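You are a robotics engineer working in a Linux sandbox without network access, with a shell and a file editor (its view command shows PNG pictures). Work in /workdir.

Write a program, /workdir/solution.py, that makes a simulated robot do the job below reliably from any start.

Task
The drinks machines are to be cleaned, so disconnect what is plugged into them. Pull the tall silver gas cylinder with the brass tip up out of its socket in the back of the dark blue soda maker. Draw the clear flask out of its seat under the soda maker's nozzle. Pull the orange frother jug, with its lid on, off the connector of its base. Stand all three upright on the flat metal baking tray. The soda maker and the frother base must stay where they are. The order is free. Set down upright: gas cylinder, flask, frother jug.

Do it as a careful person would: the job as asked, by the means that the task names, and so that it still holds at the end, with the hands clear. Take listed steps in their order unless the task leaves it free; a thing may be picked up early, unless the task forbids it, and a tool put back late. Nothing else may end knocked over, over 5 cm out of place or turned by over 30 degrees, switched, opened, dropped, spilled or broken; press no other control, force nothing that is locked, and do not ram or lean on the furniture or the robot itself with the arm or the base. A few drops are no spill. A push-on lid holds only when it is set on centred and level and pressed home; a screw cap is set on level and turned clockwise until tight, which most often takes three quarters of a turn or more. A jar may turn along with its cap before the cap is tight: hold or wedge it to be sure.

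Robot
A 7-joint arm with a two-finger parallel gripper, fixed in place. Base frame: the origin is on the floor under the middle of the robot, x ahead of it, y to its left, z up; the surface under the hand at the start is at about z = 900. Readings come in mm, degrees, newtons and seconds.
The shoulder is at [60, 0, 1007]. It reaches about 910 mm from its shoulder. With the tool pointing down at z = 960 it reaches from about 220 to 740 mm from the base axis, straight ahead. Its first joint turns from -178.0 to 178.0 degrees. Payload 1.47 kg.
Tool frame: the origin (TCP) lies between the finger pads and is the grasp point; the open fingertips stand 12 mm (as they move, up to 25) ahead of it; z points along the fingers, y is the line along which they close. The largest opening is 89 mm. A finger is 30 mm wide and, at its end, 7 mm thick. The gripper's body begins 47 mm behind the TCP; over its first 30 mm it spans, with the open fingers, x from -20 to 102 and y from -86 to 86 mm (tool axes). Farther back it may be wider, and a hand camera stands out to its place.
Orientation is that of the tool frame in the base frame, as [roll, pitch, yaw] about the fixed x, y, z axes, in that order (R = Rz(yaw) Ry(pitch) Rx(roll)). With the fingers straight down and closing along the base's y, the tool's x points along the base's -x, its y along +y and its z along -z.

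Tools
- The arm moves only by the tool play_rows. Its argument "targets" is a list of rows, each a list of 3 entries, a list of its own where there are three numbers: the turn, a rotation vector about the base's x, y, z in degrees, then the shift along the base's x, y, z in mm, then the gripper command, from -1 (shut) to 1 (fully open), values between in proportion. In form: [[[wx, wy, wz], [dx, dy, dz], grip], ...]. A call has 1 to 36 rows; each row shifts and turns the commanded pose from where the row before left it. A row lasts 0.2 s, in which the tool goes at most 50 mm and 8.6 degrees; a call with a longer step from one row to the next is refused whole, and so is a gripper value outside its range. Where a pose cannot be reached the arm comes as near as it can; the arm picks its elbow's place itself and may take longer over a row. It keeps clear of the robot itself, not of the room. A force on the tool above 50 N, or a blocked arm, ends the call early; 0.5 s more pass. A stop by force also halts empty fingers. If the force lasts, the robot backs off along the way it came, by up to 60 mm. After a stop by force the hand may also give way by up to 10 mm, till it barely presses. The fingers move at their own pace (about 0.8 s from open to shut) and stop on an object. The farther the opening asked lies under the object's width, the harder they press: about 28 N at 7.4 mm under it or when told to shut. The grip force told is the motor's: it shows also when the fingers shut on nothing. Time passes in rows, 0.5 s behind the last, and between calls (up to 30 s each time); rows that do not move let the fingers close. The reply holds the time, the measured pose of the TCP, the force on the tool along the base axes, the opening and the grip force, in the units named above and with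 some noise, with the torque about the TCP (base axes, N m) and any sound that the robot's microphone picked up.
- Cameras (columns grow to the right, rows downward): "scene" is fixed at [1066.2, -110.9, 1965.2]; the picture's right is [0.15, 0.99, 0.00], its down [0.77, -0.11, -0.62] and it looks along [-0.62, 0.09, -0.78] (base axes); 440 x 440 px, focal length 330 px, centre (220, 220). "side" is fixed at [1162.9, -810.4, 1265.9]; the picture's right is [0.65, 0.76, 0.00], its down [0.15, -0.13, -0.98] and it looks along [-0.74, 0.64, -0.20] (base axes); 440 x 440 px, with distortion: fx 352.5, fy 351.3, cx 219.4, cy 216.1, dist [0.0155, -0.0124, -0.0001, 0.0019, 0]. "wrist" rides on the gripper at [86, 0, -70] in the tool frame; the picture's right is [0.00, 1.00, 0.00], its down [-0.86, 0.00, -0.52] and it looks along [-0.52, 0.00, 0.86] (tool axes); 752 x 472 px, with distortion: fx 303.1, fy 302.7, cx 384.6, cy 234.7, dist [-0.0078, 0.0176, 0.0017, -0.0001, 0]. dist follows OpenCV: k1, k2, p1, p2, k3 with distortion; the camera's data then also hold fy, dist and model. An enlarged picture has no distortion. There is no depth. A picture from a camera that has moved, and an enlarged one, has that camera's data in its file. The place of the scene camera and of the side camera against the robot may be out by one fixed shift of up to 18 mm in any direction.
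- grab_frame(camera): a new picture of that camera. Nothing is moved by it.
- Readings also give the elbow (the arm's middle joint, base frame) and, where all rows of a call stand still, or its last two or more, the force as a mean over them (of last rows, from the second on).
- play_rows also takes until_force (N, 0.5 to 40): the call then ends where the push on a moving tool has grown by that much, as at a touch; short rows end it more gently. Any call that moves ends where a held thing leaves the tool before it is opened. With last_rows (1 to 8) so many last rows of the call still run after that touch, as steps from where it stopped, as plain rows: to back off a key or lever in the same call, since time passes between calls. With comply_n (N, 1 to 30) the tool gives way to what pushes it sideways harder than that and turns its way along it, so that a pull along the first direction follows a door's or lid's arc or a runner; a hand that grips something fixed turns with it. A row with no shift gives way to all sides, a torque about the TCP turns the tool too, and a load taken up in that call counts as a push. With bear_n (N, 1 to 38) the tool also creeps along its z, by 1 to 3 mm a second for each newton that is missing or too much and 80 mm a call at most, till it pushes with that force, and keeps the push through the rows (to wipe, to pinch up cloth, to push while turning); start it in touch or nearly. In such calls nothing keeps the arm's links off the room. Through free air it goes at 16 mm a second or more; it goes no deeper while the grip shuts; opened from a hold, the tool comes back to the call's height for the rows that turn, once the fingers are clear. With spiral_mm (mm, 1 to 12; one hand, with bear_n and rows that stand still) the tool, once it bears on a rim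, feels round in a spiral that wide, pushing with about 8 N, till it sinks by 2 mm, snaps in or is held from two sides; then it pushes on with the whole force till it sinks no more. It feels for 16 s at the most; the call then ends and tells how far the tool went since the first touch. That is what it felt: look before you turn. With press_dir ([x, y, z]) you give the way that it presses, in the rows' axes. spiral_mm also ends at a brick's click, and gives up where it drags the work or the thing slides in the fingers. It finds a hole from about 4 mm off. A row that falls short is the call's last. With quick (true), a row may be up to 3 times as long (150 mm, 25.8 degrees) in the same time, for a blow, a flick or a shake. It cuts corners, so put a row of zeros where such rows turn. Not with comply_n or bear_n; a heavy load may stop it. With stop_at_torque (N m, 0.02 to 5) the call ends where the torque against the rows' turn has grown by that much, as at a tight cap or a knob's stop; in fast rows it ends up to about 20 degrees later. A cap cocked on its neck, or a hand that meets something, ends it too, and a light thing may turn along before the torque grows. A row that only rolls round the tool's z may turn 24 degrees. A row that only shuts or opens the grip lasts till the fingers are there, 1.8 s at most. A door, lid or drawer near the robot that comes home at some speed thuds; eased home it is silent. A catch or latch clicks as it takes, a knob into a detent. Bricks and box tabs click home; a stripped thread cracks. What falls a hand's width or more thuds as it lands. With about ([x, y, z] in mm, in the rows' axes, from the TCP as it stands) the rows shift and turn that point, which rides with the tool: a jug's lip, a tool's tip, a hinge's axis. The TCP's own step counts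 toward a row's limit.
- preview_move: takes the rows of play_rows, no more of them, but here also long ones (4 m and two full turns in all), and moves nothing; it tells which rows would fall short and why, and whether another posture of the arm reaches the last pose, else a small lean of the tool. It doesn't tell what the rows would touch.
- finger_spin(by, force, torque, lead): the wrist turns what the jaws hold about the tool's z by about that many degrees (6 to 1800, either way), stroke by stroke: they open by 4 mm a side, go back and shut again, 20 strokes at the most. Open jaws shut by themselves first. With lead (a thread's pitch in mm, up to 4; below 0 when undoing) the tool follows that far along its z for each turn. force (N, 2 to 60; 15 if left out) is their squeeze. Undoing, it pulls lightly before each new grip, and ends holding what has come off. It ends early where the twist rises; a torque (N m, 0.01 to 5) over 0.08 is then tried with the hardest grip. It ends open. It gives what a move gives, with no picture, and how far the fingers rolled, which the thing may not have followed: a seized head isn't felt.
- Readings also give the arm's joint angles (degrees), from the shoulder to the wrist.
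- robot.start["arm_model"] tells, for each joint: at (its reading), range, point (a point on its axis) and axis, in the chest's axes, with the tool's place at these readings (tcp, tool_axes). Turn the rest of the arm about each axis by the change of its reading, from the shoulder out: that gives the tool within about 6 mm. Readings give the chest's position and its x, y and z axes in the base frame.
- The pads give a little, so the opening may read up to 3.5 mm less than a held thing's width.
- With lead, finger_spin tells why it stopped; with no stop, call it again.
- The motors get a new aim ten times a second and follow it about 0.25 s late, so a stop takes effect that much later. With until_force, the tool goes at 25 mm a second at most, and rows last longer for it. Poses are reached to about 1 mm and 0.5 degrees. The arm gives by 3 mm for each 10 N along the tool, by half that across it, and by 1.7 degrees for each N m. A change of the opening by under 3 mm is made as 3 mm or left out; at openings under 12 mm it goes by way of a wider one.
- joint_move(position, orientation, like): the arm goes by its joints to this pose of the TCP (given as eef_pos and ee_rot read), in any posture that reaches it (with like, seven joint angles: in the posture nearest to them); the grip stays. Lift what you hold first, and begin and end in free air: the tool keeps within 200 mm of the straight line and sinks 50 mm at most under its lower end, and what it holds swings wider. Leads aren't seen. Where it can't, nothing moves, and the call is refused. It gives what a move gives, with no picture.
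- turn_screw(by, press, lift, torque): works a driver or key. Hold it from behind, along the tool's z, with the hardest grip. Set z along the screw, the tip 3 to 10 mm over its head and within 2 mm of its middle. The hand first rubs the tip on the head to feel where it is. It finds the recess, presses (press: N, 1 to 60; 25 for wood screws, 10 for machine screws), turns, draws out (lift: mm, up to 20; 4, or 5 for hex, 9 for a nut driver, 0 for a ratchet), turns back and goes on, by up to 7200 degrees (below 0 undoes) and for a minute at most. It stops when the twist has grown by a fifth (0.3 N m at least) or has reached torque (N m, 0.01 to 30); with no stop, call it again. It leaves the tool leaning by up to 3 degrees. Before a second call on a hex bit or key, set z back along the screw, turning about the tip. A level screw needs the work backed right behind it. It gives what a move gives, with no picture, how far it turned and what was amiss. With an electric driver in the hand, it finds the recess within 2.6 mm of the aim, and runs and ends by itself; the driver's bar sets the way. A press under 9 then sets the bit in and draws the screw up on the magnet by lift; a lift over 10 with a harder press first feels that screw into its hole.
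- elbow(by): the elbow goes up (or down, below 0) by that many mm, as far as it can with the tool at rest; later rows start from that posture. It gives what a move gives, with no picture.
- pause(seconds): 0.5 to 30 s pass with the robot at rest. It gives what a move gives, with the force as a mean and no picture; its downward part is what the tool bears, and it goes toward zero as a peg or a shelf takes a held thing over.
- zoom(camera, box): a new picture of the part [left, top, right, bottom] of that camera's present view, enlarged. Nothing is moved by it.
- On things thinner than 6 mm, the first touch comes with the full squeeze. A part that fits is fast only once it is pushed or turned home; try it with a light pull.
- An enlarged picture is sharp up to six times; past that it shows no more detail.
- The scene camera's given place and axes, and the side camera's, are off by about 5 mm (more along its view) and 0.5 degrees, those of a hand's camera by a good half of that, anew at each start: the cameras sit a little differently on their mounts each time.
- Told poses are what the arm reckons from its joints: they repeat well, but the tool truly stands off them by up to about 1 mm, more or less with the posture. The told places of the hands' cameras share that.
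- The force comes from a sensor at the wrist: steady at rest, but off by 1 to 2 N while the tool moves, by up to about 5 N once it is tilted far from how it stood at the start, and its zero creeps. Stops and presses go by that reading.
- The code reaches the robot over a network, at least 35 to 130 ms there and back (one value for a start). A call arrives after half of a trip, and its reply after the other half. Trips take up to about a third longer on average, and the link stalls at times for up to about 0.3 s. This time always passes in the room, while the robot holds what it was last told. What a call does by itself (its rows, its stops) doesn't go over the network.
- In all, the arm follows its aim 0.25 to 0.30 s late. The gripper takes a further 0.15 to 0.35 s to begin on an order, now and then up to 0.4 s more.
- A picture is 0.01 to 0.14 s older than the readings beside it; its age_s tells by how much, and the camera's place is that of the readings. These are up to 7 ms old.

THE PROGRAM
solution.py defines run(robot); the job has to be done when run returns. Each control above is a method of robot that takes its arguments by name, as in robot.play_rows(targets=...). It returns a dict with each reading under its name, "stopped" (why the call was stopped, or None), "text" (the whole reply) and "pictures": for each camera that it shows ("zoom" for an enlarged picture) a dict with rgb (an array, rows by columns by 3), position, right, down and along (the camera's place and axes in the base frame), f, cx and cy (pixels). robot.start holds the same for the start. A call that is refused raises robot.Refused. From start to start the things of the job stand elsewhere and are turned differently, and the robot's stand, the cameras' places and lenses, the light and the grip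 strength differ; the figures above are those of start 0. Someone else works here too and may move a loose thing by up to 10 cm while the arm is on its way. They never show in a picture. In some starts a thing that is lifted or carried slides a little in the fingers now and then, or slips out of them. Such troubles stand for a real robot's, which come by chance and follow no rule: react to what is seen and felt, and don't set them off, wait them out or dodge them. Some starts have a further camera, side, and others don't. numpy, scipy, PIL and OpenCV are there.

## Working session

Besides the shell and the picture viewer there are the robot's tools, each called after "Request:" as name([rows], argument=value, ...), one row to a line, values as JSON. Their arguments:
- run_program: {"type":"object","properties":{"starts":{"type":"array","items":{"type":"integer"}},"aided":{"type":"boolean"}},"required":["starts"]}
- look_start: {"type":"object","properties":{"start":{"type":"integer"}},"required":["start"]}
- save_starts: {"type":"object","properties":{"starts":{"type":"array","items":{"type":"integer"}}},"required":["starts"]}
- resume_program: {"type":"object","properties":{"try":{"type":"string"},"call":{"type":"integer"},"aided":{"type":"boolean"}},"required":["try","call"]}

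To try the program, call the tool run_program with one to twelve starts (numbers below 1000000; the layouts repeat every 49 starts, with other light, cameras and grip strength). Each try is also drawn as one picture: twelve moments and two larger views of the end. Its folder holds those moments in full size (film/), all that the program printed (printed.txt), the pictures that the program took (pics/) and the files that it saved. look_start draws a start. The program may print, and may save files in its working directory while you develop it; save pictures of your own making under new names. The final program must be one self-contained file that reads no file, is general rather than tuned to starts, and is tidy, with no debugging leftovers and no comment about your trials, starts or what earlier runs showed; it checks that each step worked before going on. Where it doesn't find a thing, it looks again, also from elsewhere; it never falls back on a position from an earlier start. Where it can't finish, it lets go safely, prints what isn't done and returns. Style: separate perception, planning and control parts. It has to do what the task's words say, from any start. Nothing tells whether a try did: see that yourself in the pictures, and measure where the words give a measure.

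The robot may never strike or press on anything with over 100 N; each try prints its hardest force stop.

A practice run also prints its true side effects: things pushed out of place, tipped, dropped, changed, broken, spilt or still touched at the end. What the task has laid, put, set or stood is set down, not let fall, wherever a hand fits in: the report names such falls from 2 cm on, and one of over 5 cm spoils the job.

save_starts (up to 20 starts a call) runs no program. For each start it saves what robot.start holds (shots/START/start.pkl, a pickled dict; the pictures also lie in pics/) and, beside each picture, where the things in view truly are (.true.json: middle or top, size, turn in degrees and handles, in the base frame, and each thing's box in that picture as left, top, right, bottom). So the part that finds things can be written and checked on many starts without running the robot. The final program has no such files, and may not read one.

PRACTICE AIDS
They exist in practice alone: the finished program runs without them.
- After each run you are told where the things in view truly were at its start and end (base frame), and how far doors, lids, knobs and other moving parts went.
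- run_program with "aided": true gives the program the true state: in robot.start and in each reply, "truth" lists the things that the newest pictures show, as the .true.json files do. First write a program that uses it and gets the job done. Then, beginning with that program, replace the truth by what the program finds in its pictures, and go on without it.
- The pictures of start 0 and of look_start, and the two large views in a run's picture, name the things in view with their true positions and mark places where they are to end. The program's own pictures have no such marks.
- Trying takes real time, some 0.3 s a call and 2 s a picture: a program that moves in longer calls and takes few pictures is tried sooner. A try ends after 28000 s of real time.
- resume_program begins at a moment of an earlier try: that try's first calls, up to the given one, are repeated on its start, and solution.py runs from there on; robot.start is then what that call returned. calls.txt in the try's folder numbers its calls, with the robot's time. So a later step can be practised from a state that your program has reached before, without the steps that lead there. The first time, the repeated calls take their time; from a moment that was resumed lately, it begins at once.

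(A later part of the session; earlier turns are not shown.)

Request:
run_program(starts=[53,108], aided=false)

```text
start 53: the program ran to its end; ended at 376 s after 170 calls; force stops 0; side effects: none; picture: runs/027_start53/film.png
truly, at the start (base frame, mm): gas cylinder middle [640.0, 326.0, 1073.0], turned -77.0 degrees; baking tray middle [570.0, -408.0, 909.0], turned -90.0 degrees; soda flask middle [521.0, 298.0, 1028.0], turned -77.0 degrees; frother jug middle [560.0, 522.0, 987.0], turned 90.0 degrees; soda maker middle [573.0, 310.0, 1075.0], turned -77.0 degrees; milk frother base middle [577.0, 500.0, 915.0], turned 90.0 degrees; gas key middle [521.0, 298.0, 1228.0], slid to -0.0 (shut 0.0, open 3.0); soda maker head middle [524.0, 298.0, 1197.0], slid to 0.4 (shut 0.0, open 30.0); frother lid middle [560.0, 500.0, 1057.0], turned 90.0 degrees; citrus press lever middle [472.0, -71.0, 1428.0], turned to -0.0 degrees (shut 0.0, open 105.0); citrus press ram middle [550.0, -120.0, 1209.0], slid to -0.0 (shut 0.0, open 85.0); lever citrus press middle [535.0, -120.0, 1095.0], turned 90.0 degrees; lettuce heart leaf middle [640.0, 85.0, 911.0], turned 90.0 degrees; salad plate middle [670.0, 85.0, 910.0], turned 90.0 degrees
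truly, at the end (base frame, mm): gas cylinder middle [500.0, -280.0, 1057.0], turned -174.0 degrees; baking tray middle [569.0, -408.0, 909.0], turned -90.0 degrees; soda flask middle [575.0, -352.0, 1011.0], turned -113.0 degrees; frother jug middle [543.0, -503.0, 966.0], turned 86.0 degrees; soda maker middle [573.0, 310.0, 1075.0], turned -77.0 degrees; milk frother base middle [577.0, 500.0, 915.0], turned 90.0 degrees; frother lid middle [543.0, -525.0, 1037.0], turned 90.0 degrees; dinner fork middle [510.0, -657.0, 901.0], turned -89.0 degrees; dinner plate middle [550.0, -800.0, 910.0], turned 180.0 degrees; lever citrus press middle [535.0, -120.0, 1095.0], turned 90.0 degrees; citrus press ram middle [550.0, -120.0, 1209.0], slid to -0.0 (shut 0.0, open 85.0)
truly, parts that move: gas key slides from 0 (shut) to 3 (open) mm: -0 at the start, -0 to -0 on the way, -0 at the end; soda maker head slides from 0 (shut) to 30 (open) mm: 0.4 at the start, 0.2 to 0.4 on the way, 0.2 at the end; citrus press lever turns from 0 (shut) to 105 (open) degrees: -0 at the start, -0 to -0 on the way, -0 at the end; citrus press ram slides from 0 (shut) to 85 (open) mm: -0 at the start, -0 to -0 on the way, -0 at the end; frother key slides from 0 (shut) to 3 (open) mm: -0 at the start, -0 to -0 on the way, -0 at the end; egg boiler switch turns from -8 (shut) to 8 (open) degrees: -8 at the start, -8 to -8 on the way, -8 at the end; cutlery top drawer slides from 0 (shut) to 414 (open) mm: 0 at the start, 0 to 0 on the way, 0 at the end; spinner crank turns from 0 (shut) to 360 (open) degrees: 0 at the start, 0 to 0 on the way, 0 at the end
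Setback: the flask hasn't come off its seat.
All three things stand on the tray.

start 108: the program ran to its end; ended at 363 s after 153 calls; force stops 0; side effects: none; picture: runs/027_start108/film.png
truly, at the start (base frame, mm): gas cylinder middle [500.0, 376.0, 1073.0], turned 64.0 degrees; baking tray middle [570.0, -358.0, 909.0], turned -90.0 degrees; soda flask middle [611.0, 323.0, 1028.0], turned 64.0 degrees; frother jug middle [560.0, 572.0, 987.0], turned 90.0 degrees; soda maker middle [562.0, 346.0, 1075.0], turned 64.0 degrees; milk frother base middle [577.0, 550.0, 915.0], turned 90.0 degrees; citrus press lever middle [472.0, -21.0, 1428.0], turned to -0.0 degrees (shut 0.0, open 105.0); citrus press ram middle [550.0, -70.0, 1209.0], slid to -0.0 (shut 0.0, open 85.0); lever citrus press middle [535.0, -70.0, 1095.0], turned 90.0 degrees
truly, at the end (base frame, mm): gas cylinder middle [631.0, -249.0, 1056.0], turned 7.0 degrees; baking tray middle [570.0, -358.0, 909.0], turned -90.0 degrees; soda flask middle [535.0, -299.0, 1011.0], turned -36.0 degrees; frother jug middle [541.0, -450.0, 966.0], turned 100.0 degrees; soda maker middle [562.0, 346.0, 1075.0], turned 64.0 degrees; milk frother base middle [577.0, 550.0, 915.0], turned 90.0 degrees; frother lid middle [545.0, -473.0, 1037.0], turned 110.0 degrees; lever citrus press middle [535.0, -70.0, 1095.0], turned 90.0 degrees; citrus press ram middle [550.0, -70.0, 1209.0], slid to 0.0 (shut 0.0, open 85.0); dinner fork middle [510.0, -607.0, 901.0], turned -89.0 degrees; citrus press lever middle [472.0, -21.0, 1428.0], turned to -0.0 degrees (shut 0.0, open 105.0)
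truly, parts that move: citrus press lever turns from 0 (shut) to 105 (open) degrees: -0 at the start, -0 to -0 on the way, -0 at the end; citrus press ram slides from 0 (shut) to 85 (open) mm: -0 at the start, -0 to -0 on the way, 0 at the end; soda maker head slides from 0 (shut) to 30 (open) mm: 0.4 at the start, 0.2 to 0.4 on the way, 0.2 at the end; gas key slides from 0 (shut) to 3 (open) mm: -0 at the start, -0 to -0 on the way, -0 at the end; cutlery top drawer slides from 0 (shut) to 414 (open) mm: 0 at the start, 0 to 0 on the way, 0 at the end; egg boiler switch turns from -8 (shut) to 8 (open) degrees: -8 at the start, -8 to -8 on the way, -8 at the end; frother key slides from 0 (shut) to 3 (open) mm: -0 at the start, -0 to -0 on the way, -0 at the end; mill crank turns from 0 (shut) to 360 (open) degrees: -0 at the start, -0 to -0 on the way, -0 at the end
Setback: the planned way is no longer free.
Setback: the planned way is no longer free.
Setback: the planned way is no longer free.
All three things stand on the tray.
```

```bash
cd /workdir && ls runs | tail -5 && ls runs/027_start53 && cat runs/027_start53/printed.txt && cut -c1-220 runs/027_start53/calls.txt | sed -n 50,115p
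```

```text
026_start107
026_start112
026_start99
027_start108
027_start53
calls.txt
film
film.png
pics
printed.txt
solution.py
Setback: the flask hasn't come off its seat.
All three things stand on the tray.
50 128.0 s play_rows
51 129.9 s play_rows
52 130.0 s grab_frame
53 130.1 s grab_frame
54 150.6 s play_rows
55 154.5 s play_rows
56 159.2 s play_rows
57 159.2 s grab_frame
58 159.3 s grab_frame
59 161.5 s play_rows
60 161.6 s grab_frame
61 161.7 s grab_frame
62 165.2 s play_rows
63 165.2 s grab_frame
64 165.3 s grab_frame
65 167.0 s pause
66 168.8 s play_rows
67 170.2 s play_rows
68 171.3 s pause
69 172.4 s pause
70 174.1 s play_rows
71 176.3 s play_rows
72 177.7 s play_rows
73 181.4 s play_rows
74 183.2 s play_rows
75 183.3 s grab_frame
76 183.4 s grab_frame
77 185.8 s play_rows
78 185.9 s grab_frame
79 186.0 s grab_frame
80 204.2 s play_rows
81 205.5 s play_rows
82 207.5 s play_rows
83 207.6 s grab_frame
84 207.7 s grab_frame
85 210.3 s play_rows
86 210.3 s grab_frame
87 210.4 s grab_frame
88 213.9 s play_rows
89 214.0 s grab_frame
90 214.1 s grab_frame
91 215.8 s pause
92 217.6 s play_rows
93 219.2 s play_rows
94 220.3 s pause
95 226.6 s play_rows
96 229.1 s play_rows
97 233.0 s play_rows
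98 234.9 s play_rows
99 237.6 s play_rows
100 238.8 s elbow
101 238.9 s grab_frame
102 239.0 s grab_frame
103 242.7 s play_rows
104 242.8 s grab_frame
105 242.9 s grab_frame
106 244.5 s pause
107 250.2 s play_rows
108 251.2 s play_rows
109 252.3 s pause
110 253.4 s play_rows
111 254.5 s pause
112 254.5 s grab_frame
113 254.7 s grab_frame
114 257.1 s play_rows
115 259.3 s play_rows
```

View /workdir/runs/027_start53/film.png

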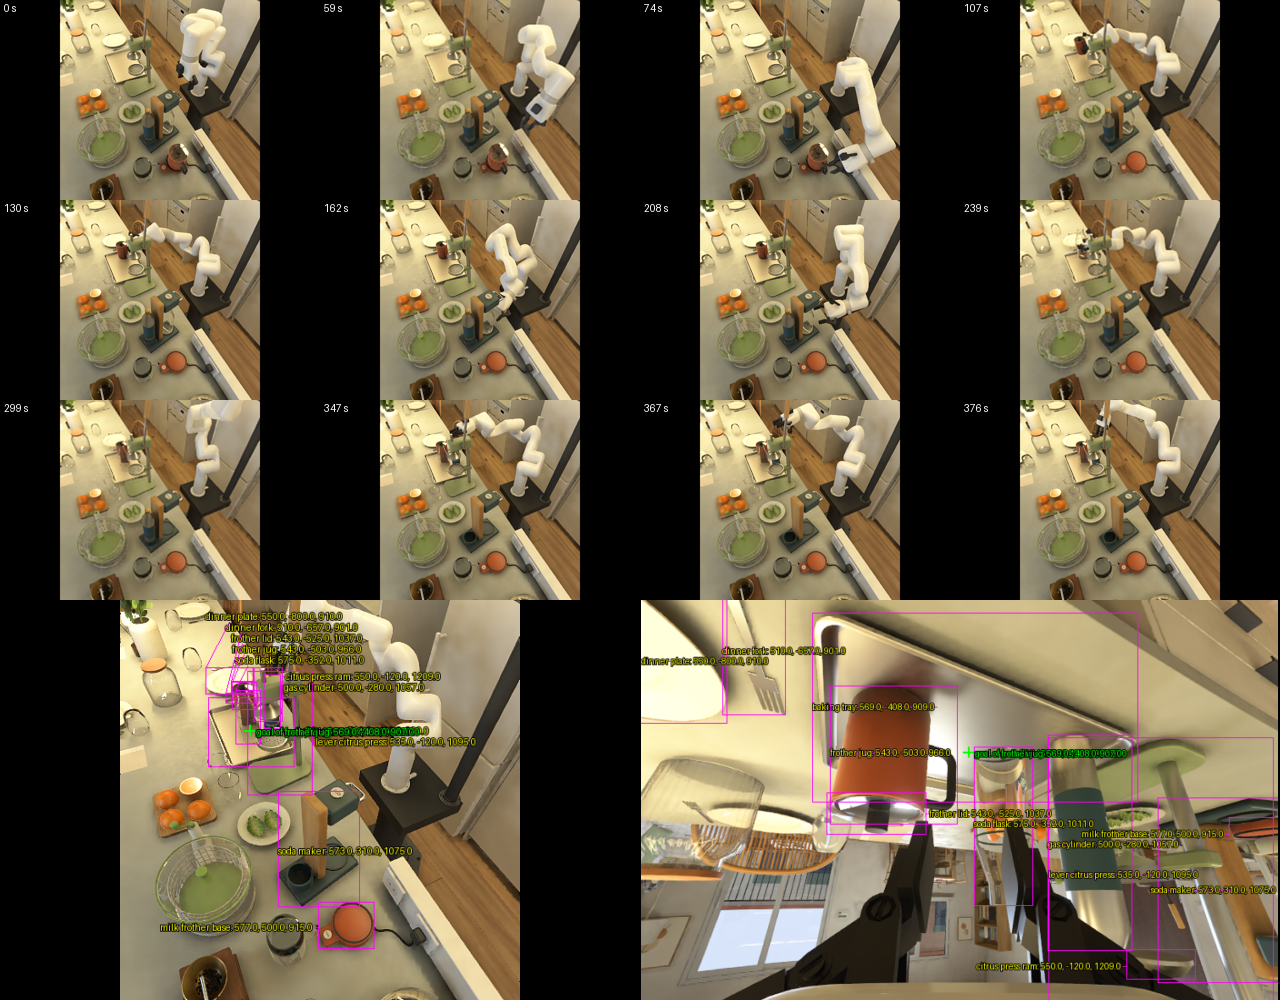

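Request:
run_program(starts=[30,31,32,33,34,35,36,37,38,39], aided=false)

```text
start 30: the program ran to its end; ended at 318 s after 130 calls; force stops 0; side effects: none; picture: runs/028_start30/film.png
truly, at the start (base frame, mm): gas cylinder middle [415.0, 213.0, 1073.0], turned -178.0 degrees; baking tray middle [520.0, -358.0, 909.0], turned -90.0 degrees; soda flask middle [412.0, 336.0, 1028.0], turned -178.0 degrees; frother jug middle [510.0, 572.0, 987.0], turned 90.0 degrees; soda maker middle [413.0, 282.0, 1075.0], turned -178.0 degrees; milk frother base middle [527.0, 550.0, 915.0], turned 90.0 degrees; gas key middle [412.0, 336.0, 1228.0], slid to -0.0 (shut 0.0, open 3.0); soda maker head middle [412.0, 333.0, 1197.0], slid to 0.4 (shut 0.0, open 30.0); frother lid middle [510.0, 550.0, 1057.0], turned 90.0 degrees; citrus press lever middle [422.0, -21.0, 1428.0], turned to -0.0 degrees (shut 0.0, open 105.0); citrus press ram middle [500.0, -70.0, 1209.0], slid to -0.0 (shut 0.0, open 85.0); lever citrus press middle [485.0, -70.0, 1095.0], turned 90.0 degrees; lettuce heart leaf middle [590.0, 135.0, 911.0], turned 90.0 degrees; milk frother base plug middle [377.0, 660.0, 962.0], turned 90.0 degrees
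truly, at the end (base frame, mm): gas cylinder middle [451.0, -228.0, 1057.0], turned 161.0 degrees; baking tray middle [520.0, -358.0, 909.0], turned -90.0 degrees; soda flask middle [552.0, -328.0, 1011.0], turned 172.0 degrees; frother jug middle [478.0, -460.0, 966.0], turned 128.0 degrees; soda maker middle [413.0, 282.0, 1075.0], turned -178.0 degrees; milk frother base middle [527.0, 550.0, 915.0], turned 90.0 degrees; frother lid middle [492.0, -478.0, 1037.0], turned 128.0 degrees; dinner fork middle [460.0, -607.0, 901.0], turned -89.0 degrees; citrus press ram middle [500.0, -70.0, 1209.0], slid to -0.0 (shut 0.0, open 85.0); lever citrus press middle [485.0, -70.0, 1095.0], turned 90.0 degrees
truly, parts that move: gas key slides from 0 (shut) to 3 (open) mm: -0 at the start, -0 to -0 on the way, -0 at the end; soda maker head slides from 0 (shut) to 30 (open) mm: 0.4 at the start, 0.3 to 0.4 on the way, 0.3 at the end; citrus press lever turns from 0 (shut) to 105 (open) degrees: -0 at the start, -0 to -0 on the way, -0 at the end; citrus press ram slides from 0 (shut) to 85 (open) mm: -0 at the start, -0 to -0 on the way, -0 at the end; frother key slides from 0 (shut) to 3 (open) mm: -0 at the start, -0 to -0 on the way, -0 at the end; egg boiler switch turns from -8 (shut) to 8 (open) degrees: -8 at the start, -8 to -8 on the way, -8 at the end; cutlery top drawer slides from 0 (shut) to 414 (open) mm: 0 at the start, 0 to 0 on the way, 0 at the end
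All three things stand on the tray.

start 31: the program ran to its end; ended at 428 s after 158 calls; force stops 0; side effects: none; picture: runs/028_start31/film.png
truly, at the start (base frame, mm): gas cylinder middle [444.0, 326.0, 1073.0], turned -30.0 degrees; baking tray middle [520.0, -358.0, 909.0], turned -90.0 degrees; soda flask middle [381.0, 220.0, 1028.0], turned -30.0 degrees; frother jug middle [510.0, 572.0, 987.0], turned 90.0 degrees; soda maker middle [409.0, 267.0, 1075.0], turned -30.0 degrees; milk frother base middle [527.0, 550.0, 915.0], turned 90.0 degrees; citrus press lever middle [422.0, -21.0, 1428.0], turned to -0.0 degrees (shut 0.0, open 105.0); citrus press ram middle [500.0, -70.0, 1209.0], slid to -0.0 (shut 0.0, open 85.0); lever citrus press middle [485.0, -70.0, 1095.0], turned 90.0 degrees; gas key middle [381.0, 220.0, 1228.0], slid to -0.0 (shut 0.0, open 3.0); soda maker head middle [383.0, 223.0, 1197.0], slid to 0.4 (shut 0.0, open 30.0)
truly, at the end (base frame, mm): gas cylinder middle [450.0, -227.0, 1056.0], turned 80.0 degrees; baking tray middle [520.0, -358.0, 909.0], turned -90.0 degrees; soda flask middle [553.0, -295.0, 1011.0], turned -61.0 degrees; frother jug middle [481.0, -456.0, 966.0], turned 118.0 degrees; soda maker middle [409.0, 267.0, 1075.0], turned -30.0 degrees; milk frother base middle [527.0, 550.0, 915.0], turned 90.0 degrees; frother lid middle [491.0, -476.0, 1037.0], turned 118.0 degrees; dinner fork middle [460.0, -607.0, 901.0], turned -89.0 degrees; dinner plate middle [500.0, -750.0, 910.0], turned 180.0 degrees; lever citrus press middle [485.0, -70.0, 1095.0], turned 90.0 degrees; citrus press ram middle [500.0, -70.0, 1209.0], slid to -0.0 (shut 0.0, open 85.0)
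truly, parts that move: citrus press lever turns from 0 (shut) to 105 (open) degrees: -0 at the start, -0 to -0 on the way, -0 at the end; citrus press ram slides from 0 (shut) to 85 (open) mm: -0 at the start, -0 to -0 on the way, -0 at the end; gas key slides from 0 (shut) to 3 (open) mm: -0 at the start, -0 to -0 on the way, -0 at the end; soda maker head slides from 0 (shut) to 30 (open) mm: 0.4 at the start, 0.3 to 0.4 on the way, 0.3 at the end; egg boiler switch turns from -8 (shut) to 8 (open) degrees: -8 at the start, -8 to -8 on the way, -8 at the end; frother key slides from 0 (shut) to 3 (open) mm: -0 at the start, -0 to -0 on the way, -0 at the end; spinner crank turns from 0 (shut) to 360 (open) degrees: 0 at the start, 0 to 0 on the way, 0 at the end; cutlery top drawer slides from 0 (shut) to 414 (open) mm: 0 at the start, 0 to 0 on the way, 0 at the end
Setback: the planned way is no longer free.
Setback: the planned way is no longer free.
Setback: the planned way is no longer free.
Setback: no way found to bring the frother jug to the tray.
All three things stand on the tray.

start 32: the program ran to its end; ended at 461 s after 186 calls; force stops 0; side effects: none; picture: runs/028_start32/film.png
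truly, at the start (base frame, mm): gas cylinder middle [384.0, 288.0, 1073.0], turned -157.0 degrees; baking tray middle [470.0, -358.0, 909.0], turned -90.0 degrees; soda flask middle [337.0, 402.0, 1028.0], turned -157.0 degrees; frother jug middle [460.0, 572.0, 987.0], turned 90.0 degrees; soda maker middle [358.0, 352.0, 1075.0], turned -157.0 degrees; milk frother base middle [477.0, 550.0, 915.0], turned 90.0 degrees; citrus press ram middle [450.0, -70.0, 1209.0], slid to -0.0 (shut 0.0, open 85.0); citrus press lever middle [372.0, -21.0, 1428.0], turned to -0.0 degrees (shut 0.0, open 105.0); lever citrus press middle [435.0, -70.0, 1095.0], turned 90.0 degrees
truly, at the end (base frame, mm): gas cylinder middle [399.0, -230.0, 1056.0], turned 167.0 degrees; baking tray middle [470.0, -358.0, 909.0], turned -90.0 degrees; soda flask middle [500.0, -327.0, 1011.0], turned 175.0 degrees; frother jug middle [447.0, -448.0, 966.0], turned 77.0 degrees; soda maker middle [358.0, 352.0, 1075.0], turned -157.0 degrees; milk frother base middle [477.0, 550.0, 915.0], turned 90.0 degrees; frother lid middle [442.0, -469.0, 1037.0], turned 84.0 degrees; dinner fork middle [410.0, -607.0, 901.0], turned -89.0 degrees; citrus press ram middle [450.0, -70.0, 1209.0], slid to -0.0 (shut 0.0, open 85.0); lever citrus press middle [435.0, -70.0, 1095.0], turned 90.0 degrees
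truly, parts that move: citrus press ram slides from 0 (shut) to 85 (open) mm: -0 at the start, -0 to -0 on the way, -0 at the end; citrus press lever turns from 0 (shut) to 105 (open) degrees: -0 at the start, -0 to -0 on the way, -0 at the end; gas key slides from 0 (shut) to 3 (open) mm: -0 at the start, -0 to -0 on the way, -0 at the end; soda maker head slides from 0 (shut) to 30 (open) mm: 0.4 at the start, 0.2 to 0.4 on the way, 0.2 at the end; frother key slides from 0 (shut) to 3 (open) mm: -0 at the start, -0 to -0 on the way, -0 at the end; spinner basket turns from 0 (shut) to 360 (open) degrees: 0 at the start, 0 to 0 on the way, 0 at the end; egg boiler switch turns from -8 (shut) to 8 (open) degrees: -8 at the start, -8 to -8 on the way, -8 at the end; cutlery top drawer slides from 0 (shut) to 414 (open) mm: 0 at the start, 0 to 0 on the way, 0 at the end
Setback: the frother jug has swung in the fingers.
Setback: stopped in row 3: the force on the tool changed by as much as was asked.
All three things stand on the tray.

start 33: the program ran to its end; ended at 389 s after 172 calls; force stops 0; side effects: soda flask tipped; soda flask was dropped, not set down; picture: runs/028_start33/film.png
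truly, at the start (base frame, mm): gas cylinder middle [442.0, 300.0, 1073.0], turned -1.0 degrees; baking tray middle [520.0, -408.0, 909.0], turned -90.0 degrees; soda flask middle [439.0, 177.0, 1028.0], turned -1.0 degrees; frother jug middle [510.0, 522.0, 987.0], turned 90.0 degrees; soda maker middle [440.0, 231.0, 1075.0], turned -1.0 degrees; milk frother base middle [527.0, 500.0, 915.0], turned 90.0 degrees; citrus press lever middle [422.0, -71.0, 1428.0], turned to -0.0 degrees (shut 0.0, open 105.0); citrus press ram middle [500.0, -120.0, 1209.0], slid to -0.0 (shut 0.0, open 85.0); lever citrus press middle [485.0, -120.0, 1095.0], turned 90.0 degrees; gas key middle [439.0, 177.0, 1228.0], slid to -0.0 (shut 0.0, open 3.0); soda maker head middle [439.0, 180.0, 1197.0], slid to 0.4 (shut 0.0, open 30.0)
truly, at the end (base frame, mm): gas cylinder middle [558.0, -373.0, 1057.0], turned 32.0 degrees; baking tray middle [519.0, -408.0, 909.0], turned -90.0 degrees; soda flask middle [150.0, -436.0, 38.0], turned 6.0 degrees; frother jug middle [511.0, -500.0, 966.0], turned 125.0 degrees; soda maker middle [440.0, 231.0, 1075.0], turned -1.0 degrees; milk frother base middle [527.0, 500.0, 915.0], turned 90.0 degrees; citrus press ram middle [500.0, -120.0, 1209.0], slid to -0.0 (shut 0.0, open 85.0); lever citrus press middle [485.0, -120.0, 1095.0], turned 90.0 degrees; frother lid middle [522.0, -517.0, 1037.0], turned 137.0 degrees; citrus press lever middle [422.0, -71.0, 1428.0], turned to -0.0 degrees (shut 0.0, open 105.0)
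truly, parts that move: citrus press lever turns from 0 (shut) to 105 (open) degrees: -0 at the start, -0 to -0 on the way, -0 at the end; citrus press ram slides from 0 (shut) to 85 (open) mm: -0 at the start, -0 to -0 on the way, -0 at the end; gas key slides from 0 (shut) to 3 (open) mm: -0 at the start, -0 to -0 on the way, -0 at the end; soda maker head slides from 0 (shut) to 30 (open) mm: 0.4 at the start, 0.2 to 0.4 on the way, 0.2 at the end; spinner crank turns from 0 (shut) to 360 (open) degrees: 0 at the start, 0 to 0 on the way, 0 at the end; frother key slides from 0 (shut) to 3 (open) mm: -0 at the start, -0 to -0 on the way, -0 at the end; spinner basket turns from 0 (shut) to 360 (open) degrees: 0 at the start, 0 to 0 on the way, 0 at the end; egg boiler switch turns from -8 (shut) to 8 (open) degrees: -8 at the start, -8 to -8 on the way, -8 at the end
Setback: stopped in row 7: the held thing left the tool.
Setback: the flask slipped out of the fingers.
Not found: flask.
Not done: flask not stood on the tray.

start 34: the program ran to its end; ended at 424 s after 178 calls; force stops 0; side effects: none; picture: runs/028_start34/film.png
truly, at the start (base frame, mm): gas cylinder middle [491.0, 193.0, 1073.0], turned -154.0 degrees; baking tray middle [570.0, -408.0, 909.0], turned -90.0 degrees; soda flask middle [436.0, 303.0, 1028.0], turned -154.0 degrees; frother jug middle [560.0, 522.0, 987.0], turned 90.0 degrees; soda maker middle [461.0, 255.0, 1075.0], turned -154.0 degrees; milk frother base middle [577.0, 500.0, 915.0], turned 90.0 degrees; gas key middle [436.0, 303.0, 1228.0], slid to -0.0 (shut 0.0, open 3.0); soda maker head middle [438.0, 300.0, 1197.0], slid to 0.4 (shut 0.0, open 30.0); citrus press lever middle [472.0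, -71.0, 1428.0], turned to -0.0 degrees (shut 0.0, open 105.0); citrus press ram middle [550.0, -120.0, 1209.0], slid to -0.0 (shut 0.0, open 85.0); lever citrus press middle [535.0, -120.0, 1095.0], turned 90.0 degrees
truly, at the end (base frame, mm): gas cylinder middle [510.0, -276.0, 1057.0], turned 151.0 degrees; baking tray middle [570.0, -408.0, 909.0], turned -90.0 degrees; soda flask middle [606.0, -349.0, 1011.0], turned -177.0 degrees; frother jug middle [536.0, -501.0, 966.0], turned 106.0 degrees; soda maker middle [461.0, 255.0, 1075.0], turned -154.0 degrees; milk frother base middle [577.0, 500.0, 915.0], turned 90.0 degrees; frother lid middle [543.0, -522.0, 1037.0], turned 110.0 degrees; dinner fork middle [510.0, -657.0, 901.0], turned -89.0 degrees; dinner plate middle [550.0, -800.0, 910.0], turned 180.0 degrees; lever citrus press middle [535.0, -120.0, 1095.0], turned 90.0 degrees
truly, parts that move: gas key slides from 0 (shut) to 3 (open) mm: -0 at the start, -0 to -0 on the way, -0 at the end; soda maker head slides from 0 (shut) to 30 (open) mm: 0.4 at the start, 0.2 to 0.4 on the way, 0.2 at the end; citrus press lever turns from 0 (shut) to 105 (open) degrees: -0 at the start, -0 to -0 on the way, -0 at the end; citrus press ram slides from 0 (shut) to 85 (open) mm: -0 at the start, -0 to -0 on the way, -0 at the end; frother key slides from 0 (shut) to 3 (open) mm: -0 at the start, -0 to -0 on the way, -0 at the end; egg boiler switch turns from -8 (shut) to 8 (open) degrees: -8 at the start, -8 to -8 on the way, -8 at the end; cutlery top drawer slides from 0 (shut) to 414 (open) mm: 0 at the start, 0 to 0 on the way, 0 at the end; spinner basket turns from 0 (shut) to 360 (open) degrees: 0 at the start, 0 to 0 on the way, 0 at the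 end
Setback: stopped in row 3: the force on the tool changed by as much as was asked.
All three things stand on the tray.

start 35: the program ran to its end; ended at 442 s after 163 calls; force stops 0; side effects: none; picture: runs/028_start35/film.png
truly, at the start (base frame, mm): gas cylinder middle [555.0, 218.0, 1073.0], turned -118.0 degrees; baking tray middle [520.0, -458.0, 909.0], turned -90.0 degrees; soda flask middle [446.0, 277.0, 1028.0], turned -118.0 degrees; frother jug middle [510.0, 472.0, 987.0], turned 90.0 degrees; soda maker middle [494.0, 251.0, 1075.0], turned -118.0 degrees; milk frother base middle [527.0, 450.0, 915.0], turned 90.0 degrees; citrus press lever middle [422.0, -121.0, 1428.0], turned to -0.0 degrees (shut 0.0, open 105.0); citrus press ram middle [500.0, -170.0, 1209.0], slid to -0.0 (shut 0.0, open 85.0); lever citrus press middle [485.0, -170.0, 1095.0], turned 90.0 degrees; gas key middle [446.0, 277.0, 1228.0], slid to -0.0 (shut 0.0, open 3.0); soda maker head middle [449.0, 276.0, 1197.0], slid to 0.4 (shut 0.0, open 30.0)
truly, at the end (base frame, mm): gas cylinder middle [450.0, -329.0, 1057.0], turned 121.0 degrees; baking tray middle [519.0, -458.0, 909.0], turned -90.0 degrees; soda flask middle [520.0, -397.0, 1011.0], turned 173.0 degrees; frother jug middle [521.0, -552.0, 966.0], turned 94.0 degrees; soda maker middle [494.0, 251.0, 1075.0], turned -118.0 degrees; milk frother base middle [527.0, 450.0, 915.0], turned 90.0 degrees; frother lid middle [523.0, -574.0, 1037.0], turned 97.0 degrees; lever citrus press middle [485.0, -170.0, 1095.0], turned 90.0 degrees; citrus press ram middle [500.0, -170.0, 1209.0], slid to -0.0 (shut 0.0, open 85.0); dinner fork middle [460.0, -707.0, 901.0],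 turned -89.0 degrees; juice glass middle [690.0, -240.0, 945.0], turned 180.0 degrees
truly, parts that move: citrus press lever turns from 0 (shut) to 105 (open) degrees: -0 at the start, -0 to -0 on the way, -0 at the end; citrus press ram slides from 0 (shut) to 85 (open) mm: -0 at the start, -0 to -0 on the way, -0 at the end; gas key slides from 0 (shut) to 3 (open) mm: -0 at the start, -0 to -0 on the way, -0 at the end; soda maker head slides from 0 (shut) to 30 (open) mm: 0.4 at the start, 0.3 to 0.4 on the way, 0.3 at the end; frother key slides from 0 (shut) to 3 (open) mm: -0 at the start, -0 to -0 on the way, -0 at the end; egg boiler switch turns from -8 (shut) to 8 (open) degrees: -8 at the start, -8 to -8 on the way, -8 at the end; spinner basket turns from 0 (shut) to 360 (open) degrees: 0 at the start, 0 to 0 on the way, 0 at the end; spinner crank turns from 0 (shut) to 360 (open) degrees: 0 at the start, 0 to 0 on the way, 0 at the end
Setback: the planned way is no longer free.
Setback: the planned way is no longer free.
All three things stand on the tray.

start 36: the program ran to its end; ended at 374 s after 147 calls; force stops 0; side effects: none; picture: runs/028_start36/film.png
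truly, at the start (base frame, mm): gas cylinder middle [566.0, 278.0, 1073.0], turned -92.0 degrees; baking tray middle [470.0, -408.0, 909.0], turned -90.0 degrees; soda flask middle [443.0, 282.0, 1028.0], turned -92.0 degrees; frother jug middle [460.0, 522.0, 987.0], turned 90.0 degrees; soda maker middle [497.0, 280.0, 1075.0], turned -92.0 degrees; milk frother base middle [477.0, 500.0, 915.0], turned 90.0 degrees; gas key middle [443.0, 282.0, 1228.0], slid to -0.0 (shut 0.0, open 3.0); soda maker head middle [446.0, 281.0, 1197.0], slid to 0.4 (shut 0.0, open 30.0); citrus press lever middle [372.0, -71.0, 1428.0], turned to -0.0 degrees (shut 0.0, open 105.0); citrus press ram middle [450.0, -120.0, 1209.0], slid to -0.0 (shut 0.0, open 85.0); lever citrus press middle [435.0, -120.0, 1095.0], turned 90.0 degrees
truly, at the end (base frame, mm): gas cylinder middle [402.0, -278.0, 1057.0], turned -172.0 degrees; baking tray middle [470.0, -407.0, 909.0], turned -90.0 degrees; soda flask middle [504.0, -343.0, 1011.0], turned -111.0 degrees; frother jug middle [457.0, -504.0, 966.0], turned 128.0 degrees; soda maker middle [497.0, 280.0, 1075.0], turned -92.0 degrees; milk frother base middle [477.0, 500.0, 915.0], turned 90.0 degrees; frother lid middle [471.0, -521.0, 1037.0], turned 128.0 degrees; dinner fork middle [410.0, -657.0, 901.0], turned -89.0 degrees; citrus press ram middle [450.0, -120.0, 1209.0], slid to -0.0 (shut 0.0, open 85.0); lever citrus press middle [435.0, -120.0, 1095.0], turned 90.0 degrees; dinner plate middle [450.0, -800.0, 910.0], turned 180.0 degrees
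truly, parts that move: gas key slides from 0 (shut) to 3 (open) mm: -0 at the start, -0 to -0 on the way, -0 at the end; soda maker head slides from 0 (shut) to 30 (open) mm: 0.4 at the start, 0.3 to 0.4 on the way, 0.3 at the end; citrus press lever turns from 0 (shut) to 105 (open) degrees: -0 at the start, -0 to -0 on the way, -0 at the end; citrus press ram slides from 0 (shut) to 85 (open) mm: -0 at the start, -0 to -0 on the way, -0 at the end; frother key slides from 0 (shut) to 3 (open) mm: -0 at the start, -0 to -0 on the way, -0 at the end; egg boiler switch turns from -8 (shut) to 8 (open) degrees: -8 at the start, -8 to -8 on the way, -8 at the end; spinner basket turns from 0 (shut) to 360 (open) degrees: 0 at the start, 0 to 0 on the way, 0 at the end; spinner crank turns from 0 (shut) to 360 (open) degrees: 0 at the start, 0 to 0 on the way, 0 at the end
All three things stand on the tray.

start 37: the program ran to its end; ended at 378 s after 150 calls; force stops 0; side effects: none; picture: runs/028_start37/film.png
truly, at the start (base frame, mm): gas cylinder middle [585.0, 262.0, 1073.0], turned -107.0 degrees; baking tray middle [520.0, -408.0, 909.0], turned -90.0 degrees; soda flask middle [468.0, 299.0, 1028.0], turned -107.0 degrees; frother jug middle [510.0, 522.0, 987.0], turned 90.0 degrees; soda maker middle [519.0, 282.0, 1075.0], turned -107.0 degrees; milk frother base middle [527.0, 500.0, 915.0], turned 90.0 degrees; gas key middle [468.0, 299.0, 1228.0], slid to -0.0 (shut 0.0, open 3.0); citrus press lever middle [422.0, -71.0, 1428.0], turned to -0.0 degrees (shut 0.0, open 105.0); soda maker head middle [471.0, 298.0, 1197.0], slid to 0.4 (shut 0.0, open 30.0); citrus press ram middle [500.0, -120.0, 1209.0], slid to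 -0.0 (shut 0.0, open 85.0); lever citrus press middle [485.0, -120.0, 1095.0], turned 90.0 degrees
truly, at the end (base frame, mm): gas cylinder middle [464.0, -276.0, 1056.0], turned 152.0 degrees; baking tray middle [520.0, -408.0, 909.0], turned -90.0 degrees; soda flask middle [520.0, -349.0, 1011.0], turned -143.0 degrees; frother jug middle [487.0, -503.0, 966.0], turned 93.0 degrees; soda maker middle [519.0, 282.0, 1075.0], turned -107.0 degrees; milk frother base middle [527.0, 500.0, 915.0], turned 90.0 degrees; frother lid middle [489.0, -525.0, 1037.0], turned 104.0 degrees; lever citrus press middle [485.0, -120.0, 1095.0], turned 90.0 degrees; citrus press ram middle [500.0, -120.0, 1209.0], slid to -0.0 (shut 0.0, open 85.0); dinner fork middle [460.0, -657.0, 901.0], turned -89.0 degrees; juice glass middle [690.0, -190.0, 945.0], turned 180.0 degrees; citrus press lever middle [422.0, -71.0, 1428.0], turned to -0.0 degrees (shut 0.0, open 105.0)
truly, parts that move: gas key slides from 0 (shut) to 3 (open) mm: -0 at the start, -0 to -0 on the way, -0 at the end; citrus press lever turns from 0 (shut) to 105 (open) degrees: -0 at the start, -0 to -0 on the way, -0 at the end; soda maker head slides from 0 (shut) to 30 (open) mm: 0.4 at the start, 0.3 to 0.4 on the way, 0.3 at the end; citrus press ram slides from 0 (shut) to 85 (open) mm: -0 at the start, -0 to -0 on the way, -0 at the end; egg boiler switch turns from -8 (shut) to 8 (open) degrees: -8 at the start, -8 to -8 on the way, -8 at the end; frother key slides from 0 (shut) to 3 (open) mm: -0 at the start, -0 to -0 on the way, -0 at the end; cutlery top drawer slides from 0 (shut) to 414 (open) mm: 0 at the start, 0 to 0 on the way, 0 at the end; spinner crank turns from 0 (shut) to 360 (open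) degrees: 0 at the start, 0 to 0 on the way, 0 at the end
Setback: the planned way is no longer free.
All three things stand on the tray.

start 38: the program ran to its end; ended at 324 s after 137 calls; force stops 0; side effects: none; picture: runs/028_start38/film.png
truly, at the start (base frame, mm): gas cylinder middle [509.0, 301.0, 1073.0], turned 102.0 degrees; baking tray middle [570.0, -408.0, 909.0], turned -90.0 degrees; soda flask middle [629.0, 327.0, 1028.0], turned 102.0 degrees; frother jug middle [560.0, 522.0, 987.0], turned 90.0 degrees; soda maker middle [576.0, 316.0, 1075.0], turned 102.0 degrees; milk frother base middle [577.0, 500.0, 915.0], turned 90.0 degrees; citrus press ram middle [550.0, -120.0, 1209.0], slid to -0.0 (shut 0.0, open 85.0); lever citrus press middle [535.0, -120.0, 1095.0], turned 90.0 degrees; citrus press lever middle [472.0, -71.0, 1428.0], turned to -0.0 degrees (shut 0.0, open 105.0)
truly, at the end (base frame, mm): gas cylinder middle [498.0, -282.0, 1056.0], turned 92.0 degrees; baking tray middle [570.0, -408.0, 909.0], turned -90.0 degrees; soda flask middle [600.0, -350.0, 1011.0], turned 12.0 degrees; frother jug middle [551.0, -507.0, 966.0], turned 70.0 degrees; soda maker middle [576.0, 316.0, 1075.0], turned 102.0 degrees; milk frother base middle [577.0, 500.0, 915.0], turned 90.0 degrees; citrus press ram middle [550.0, -120.0, 1209.0], slid to -0.0 (shut 0.0, open 85.0); frother lid middle [544.0, -527.0, 1037.0], turned 70.0 degrees; citrus press lever middle [472.0, -71.0, 1428.0], turned to -0.0 degrees (shut 0.0, open 105.0); lever citrus press middle [535.0, -120.0, 1095.0], turned 90.0 degrees
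truly, parts that move: citrus press ram slides from 0 (shut) to 85 (open) mm: -0 at the start, -0 to -0 on the way, -0 at the end; citrus press lever turns from 0 (shut) to 105 (open) degrees: -0 at the start, -0 to -0 on the way, -0 at the end; soda maker head slides from 0 (shut) to 30 (open) mm: 0.4 at the start, 0.3 to 0.4 on the way, 0.3 at the end; gas key slides from 0 (shut) to 3 (open) mm: -0 at the start, -0 to -0 on the way, -0 at the end; frother key slides from 0 (shut) to 3 (open) mm: -0 at the start, -0 to -0 on the way, -0 at the end; egg boiler switch turns from -8 (shut) to 8 (open) degrees: -8 at the start, -8 to -8 on the way, -8 at the end; spinner crank turns from 0 (shut) to 360 (open) degrees: 0 at the start, 0 to 0 on the way, 0 at the end; spinner basket turns from 0 (shut) to 360 (open) degrees: 0 at the start, 0 to 0 on the way, 0 at the end
All three things stand on the tray.

start 39: the program ran to its end; ended at 422 s after 162 calls; force stops 0; side effects: none; picture: runs/028_start39/film.png
truly, at the start (base frame, mm): gas cylinder middle [477.0, 342.0, 1073.0], turned -35.0 degrees; baking tray middle [570.0, -408.0, 909.0], turned -90.0 degrees; soda flask middle [407.0, 240.0, 1028.0], turned -35.0 degrees; frother jug middle [560.0, 522.0, 987.0], turned 90.0 degrees; soda maker middle [438.0, 285.0, 1075.0], turned -35.0 degrees; milk frother base middle [577.0, 500.0, 915.0], turned 90.0 degrees; gas key middle [407.0, 240.0, 1228.0], slid to -0.0 (shut 0.0, open 3.0); soda maker head middle [409.0, 243.0, 1197.0], slid to 0.4 (shut 0.0, open 30.0); citrus press lever middle [472.0, -71.0, 1428.0], turned to -0.0 degrees (shut 0.0, open 105.0); citrus press ram middle [550.0, -120.0, 1209.0], slid to -0.0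 (shut 0.0, open 85.0); lever citrus press middle [535.0, -120.0, 1095.0], turned 90.0 degrees
truly, at the end (base frame, mm): gas cylinder middle [501.0, -277.0, 1056.0], turned 72.0 degrees; baking tray middle [570.0, -407.0, 909.0], turned -90.0 degrees; soda flask middle [571.0, -347.0, 1011.0], turned -59.0 degrees; frother jug middle [553.0, -495.0, 966.0], turned 67.0 degrees; soda maker middle [438.0, 285.0, 1075.0], turned -35.0 degrees; milk frother base middle [577.0, 500.0, 915.0], turned 90.0 degrees; frother lid middle [544.0, -514.0, 1037.0], turned 76.0 degrees; dinner fork middle [510.0, -657.0, 901.0], turned -89.0 degrees; lever citrus press middle [535.0, -120.0, 1095.0], turned 90.0 degrees; citrus press ram middle [550.0, -120.0, 1209.0], slid to -0.0 (shut 0.0, open 85.0); dinner plate middle [550.0, -800.0, 910.0], turned 180.0 degrees
truly, parts that move: gas key slides from 0 (shut) to 3 (open) mm: -0 at the start, -0 to -0 on the way, -0 at the end; soda maker head slides from 0 (shut) to 30 (open) mm: 0.4 at the start, 0.2 to 0.4 on the way, 0.2 at the end; citrus press lever turns from 0 (shut) to 105 (open) degrees: -0 at the start, -0 to -0 on the way, -0 at the end; citrus press ram slides from 0 (shut) to 85 (open) mm: -0 at the start, -0 to -0 on the way, -0 at the end; egg boiler switch turns from -8 (shut) to 8 (open) degrees: -8 at the start, -8 to -8 on the way, -8 at the end; frother key slides from 0 (shut) to 3 (open) mm: -0 at the start, -0 to -0 on the way, -0 at the end; spinner basket turns from 0 (shut) to 360 (open) degrees: 0 at the start, 0 to 0 on the way, 0 at the end; cutlery top drawer slides from 0 (shut) to 414 (open) mm: 0 at the start, 0 to 0 on the way, 0 at the end
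Setback: the frother jug has swung in the fingers.
Setback: the gas cylinder slipped out of the fingers.
All three things stand on the tray.
```

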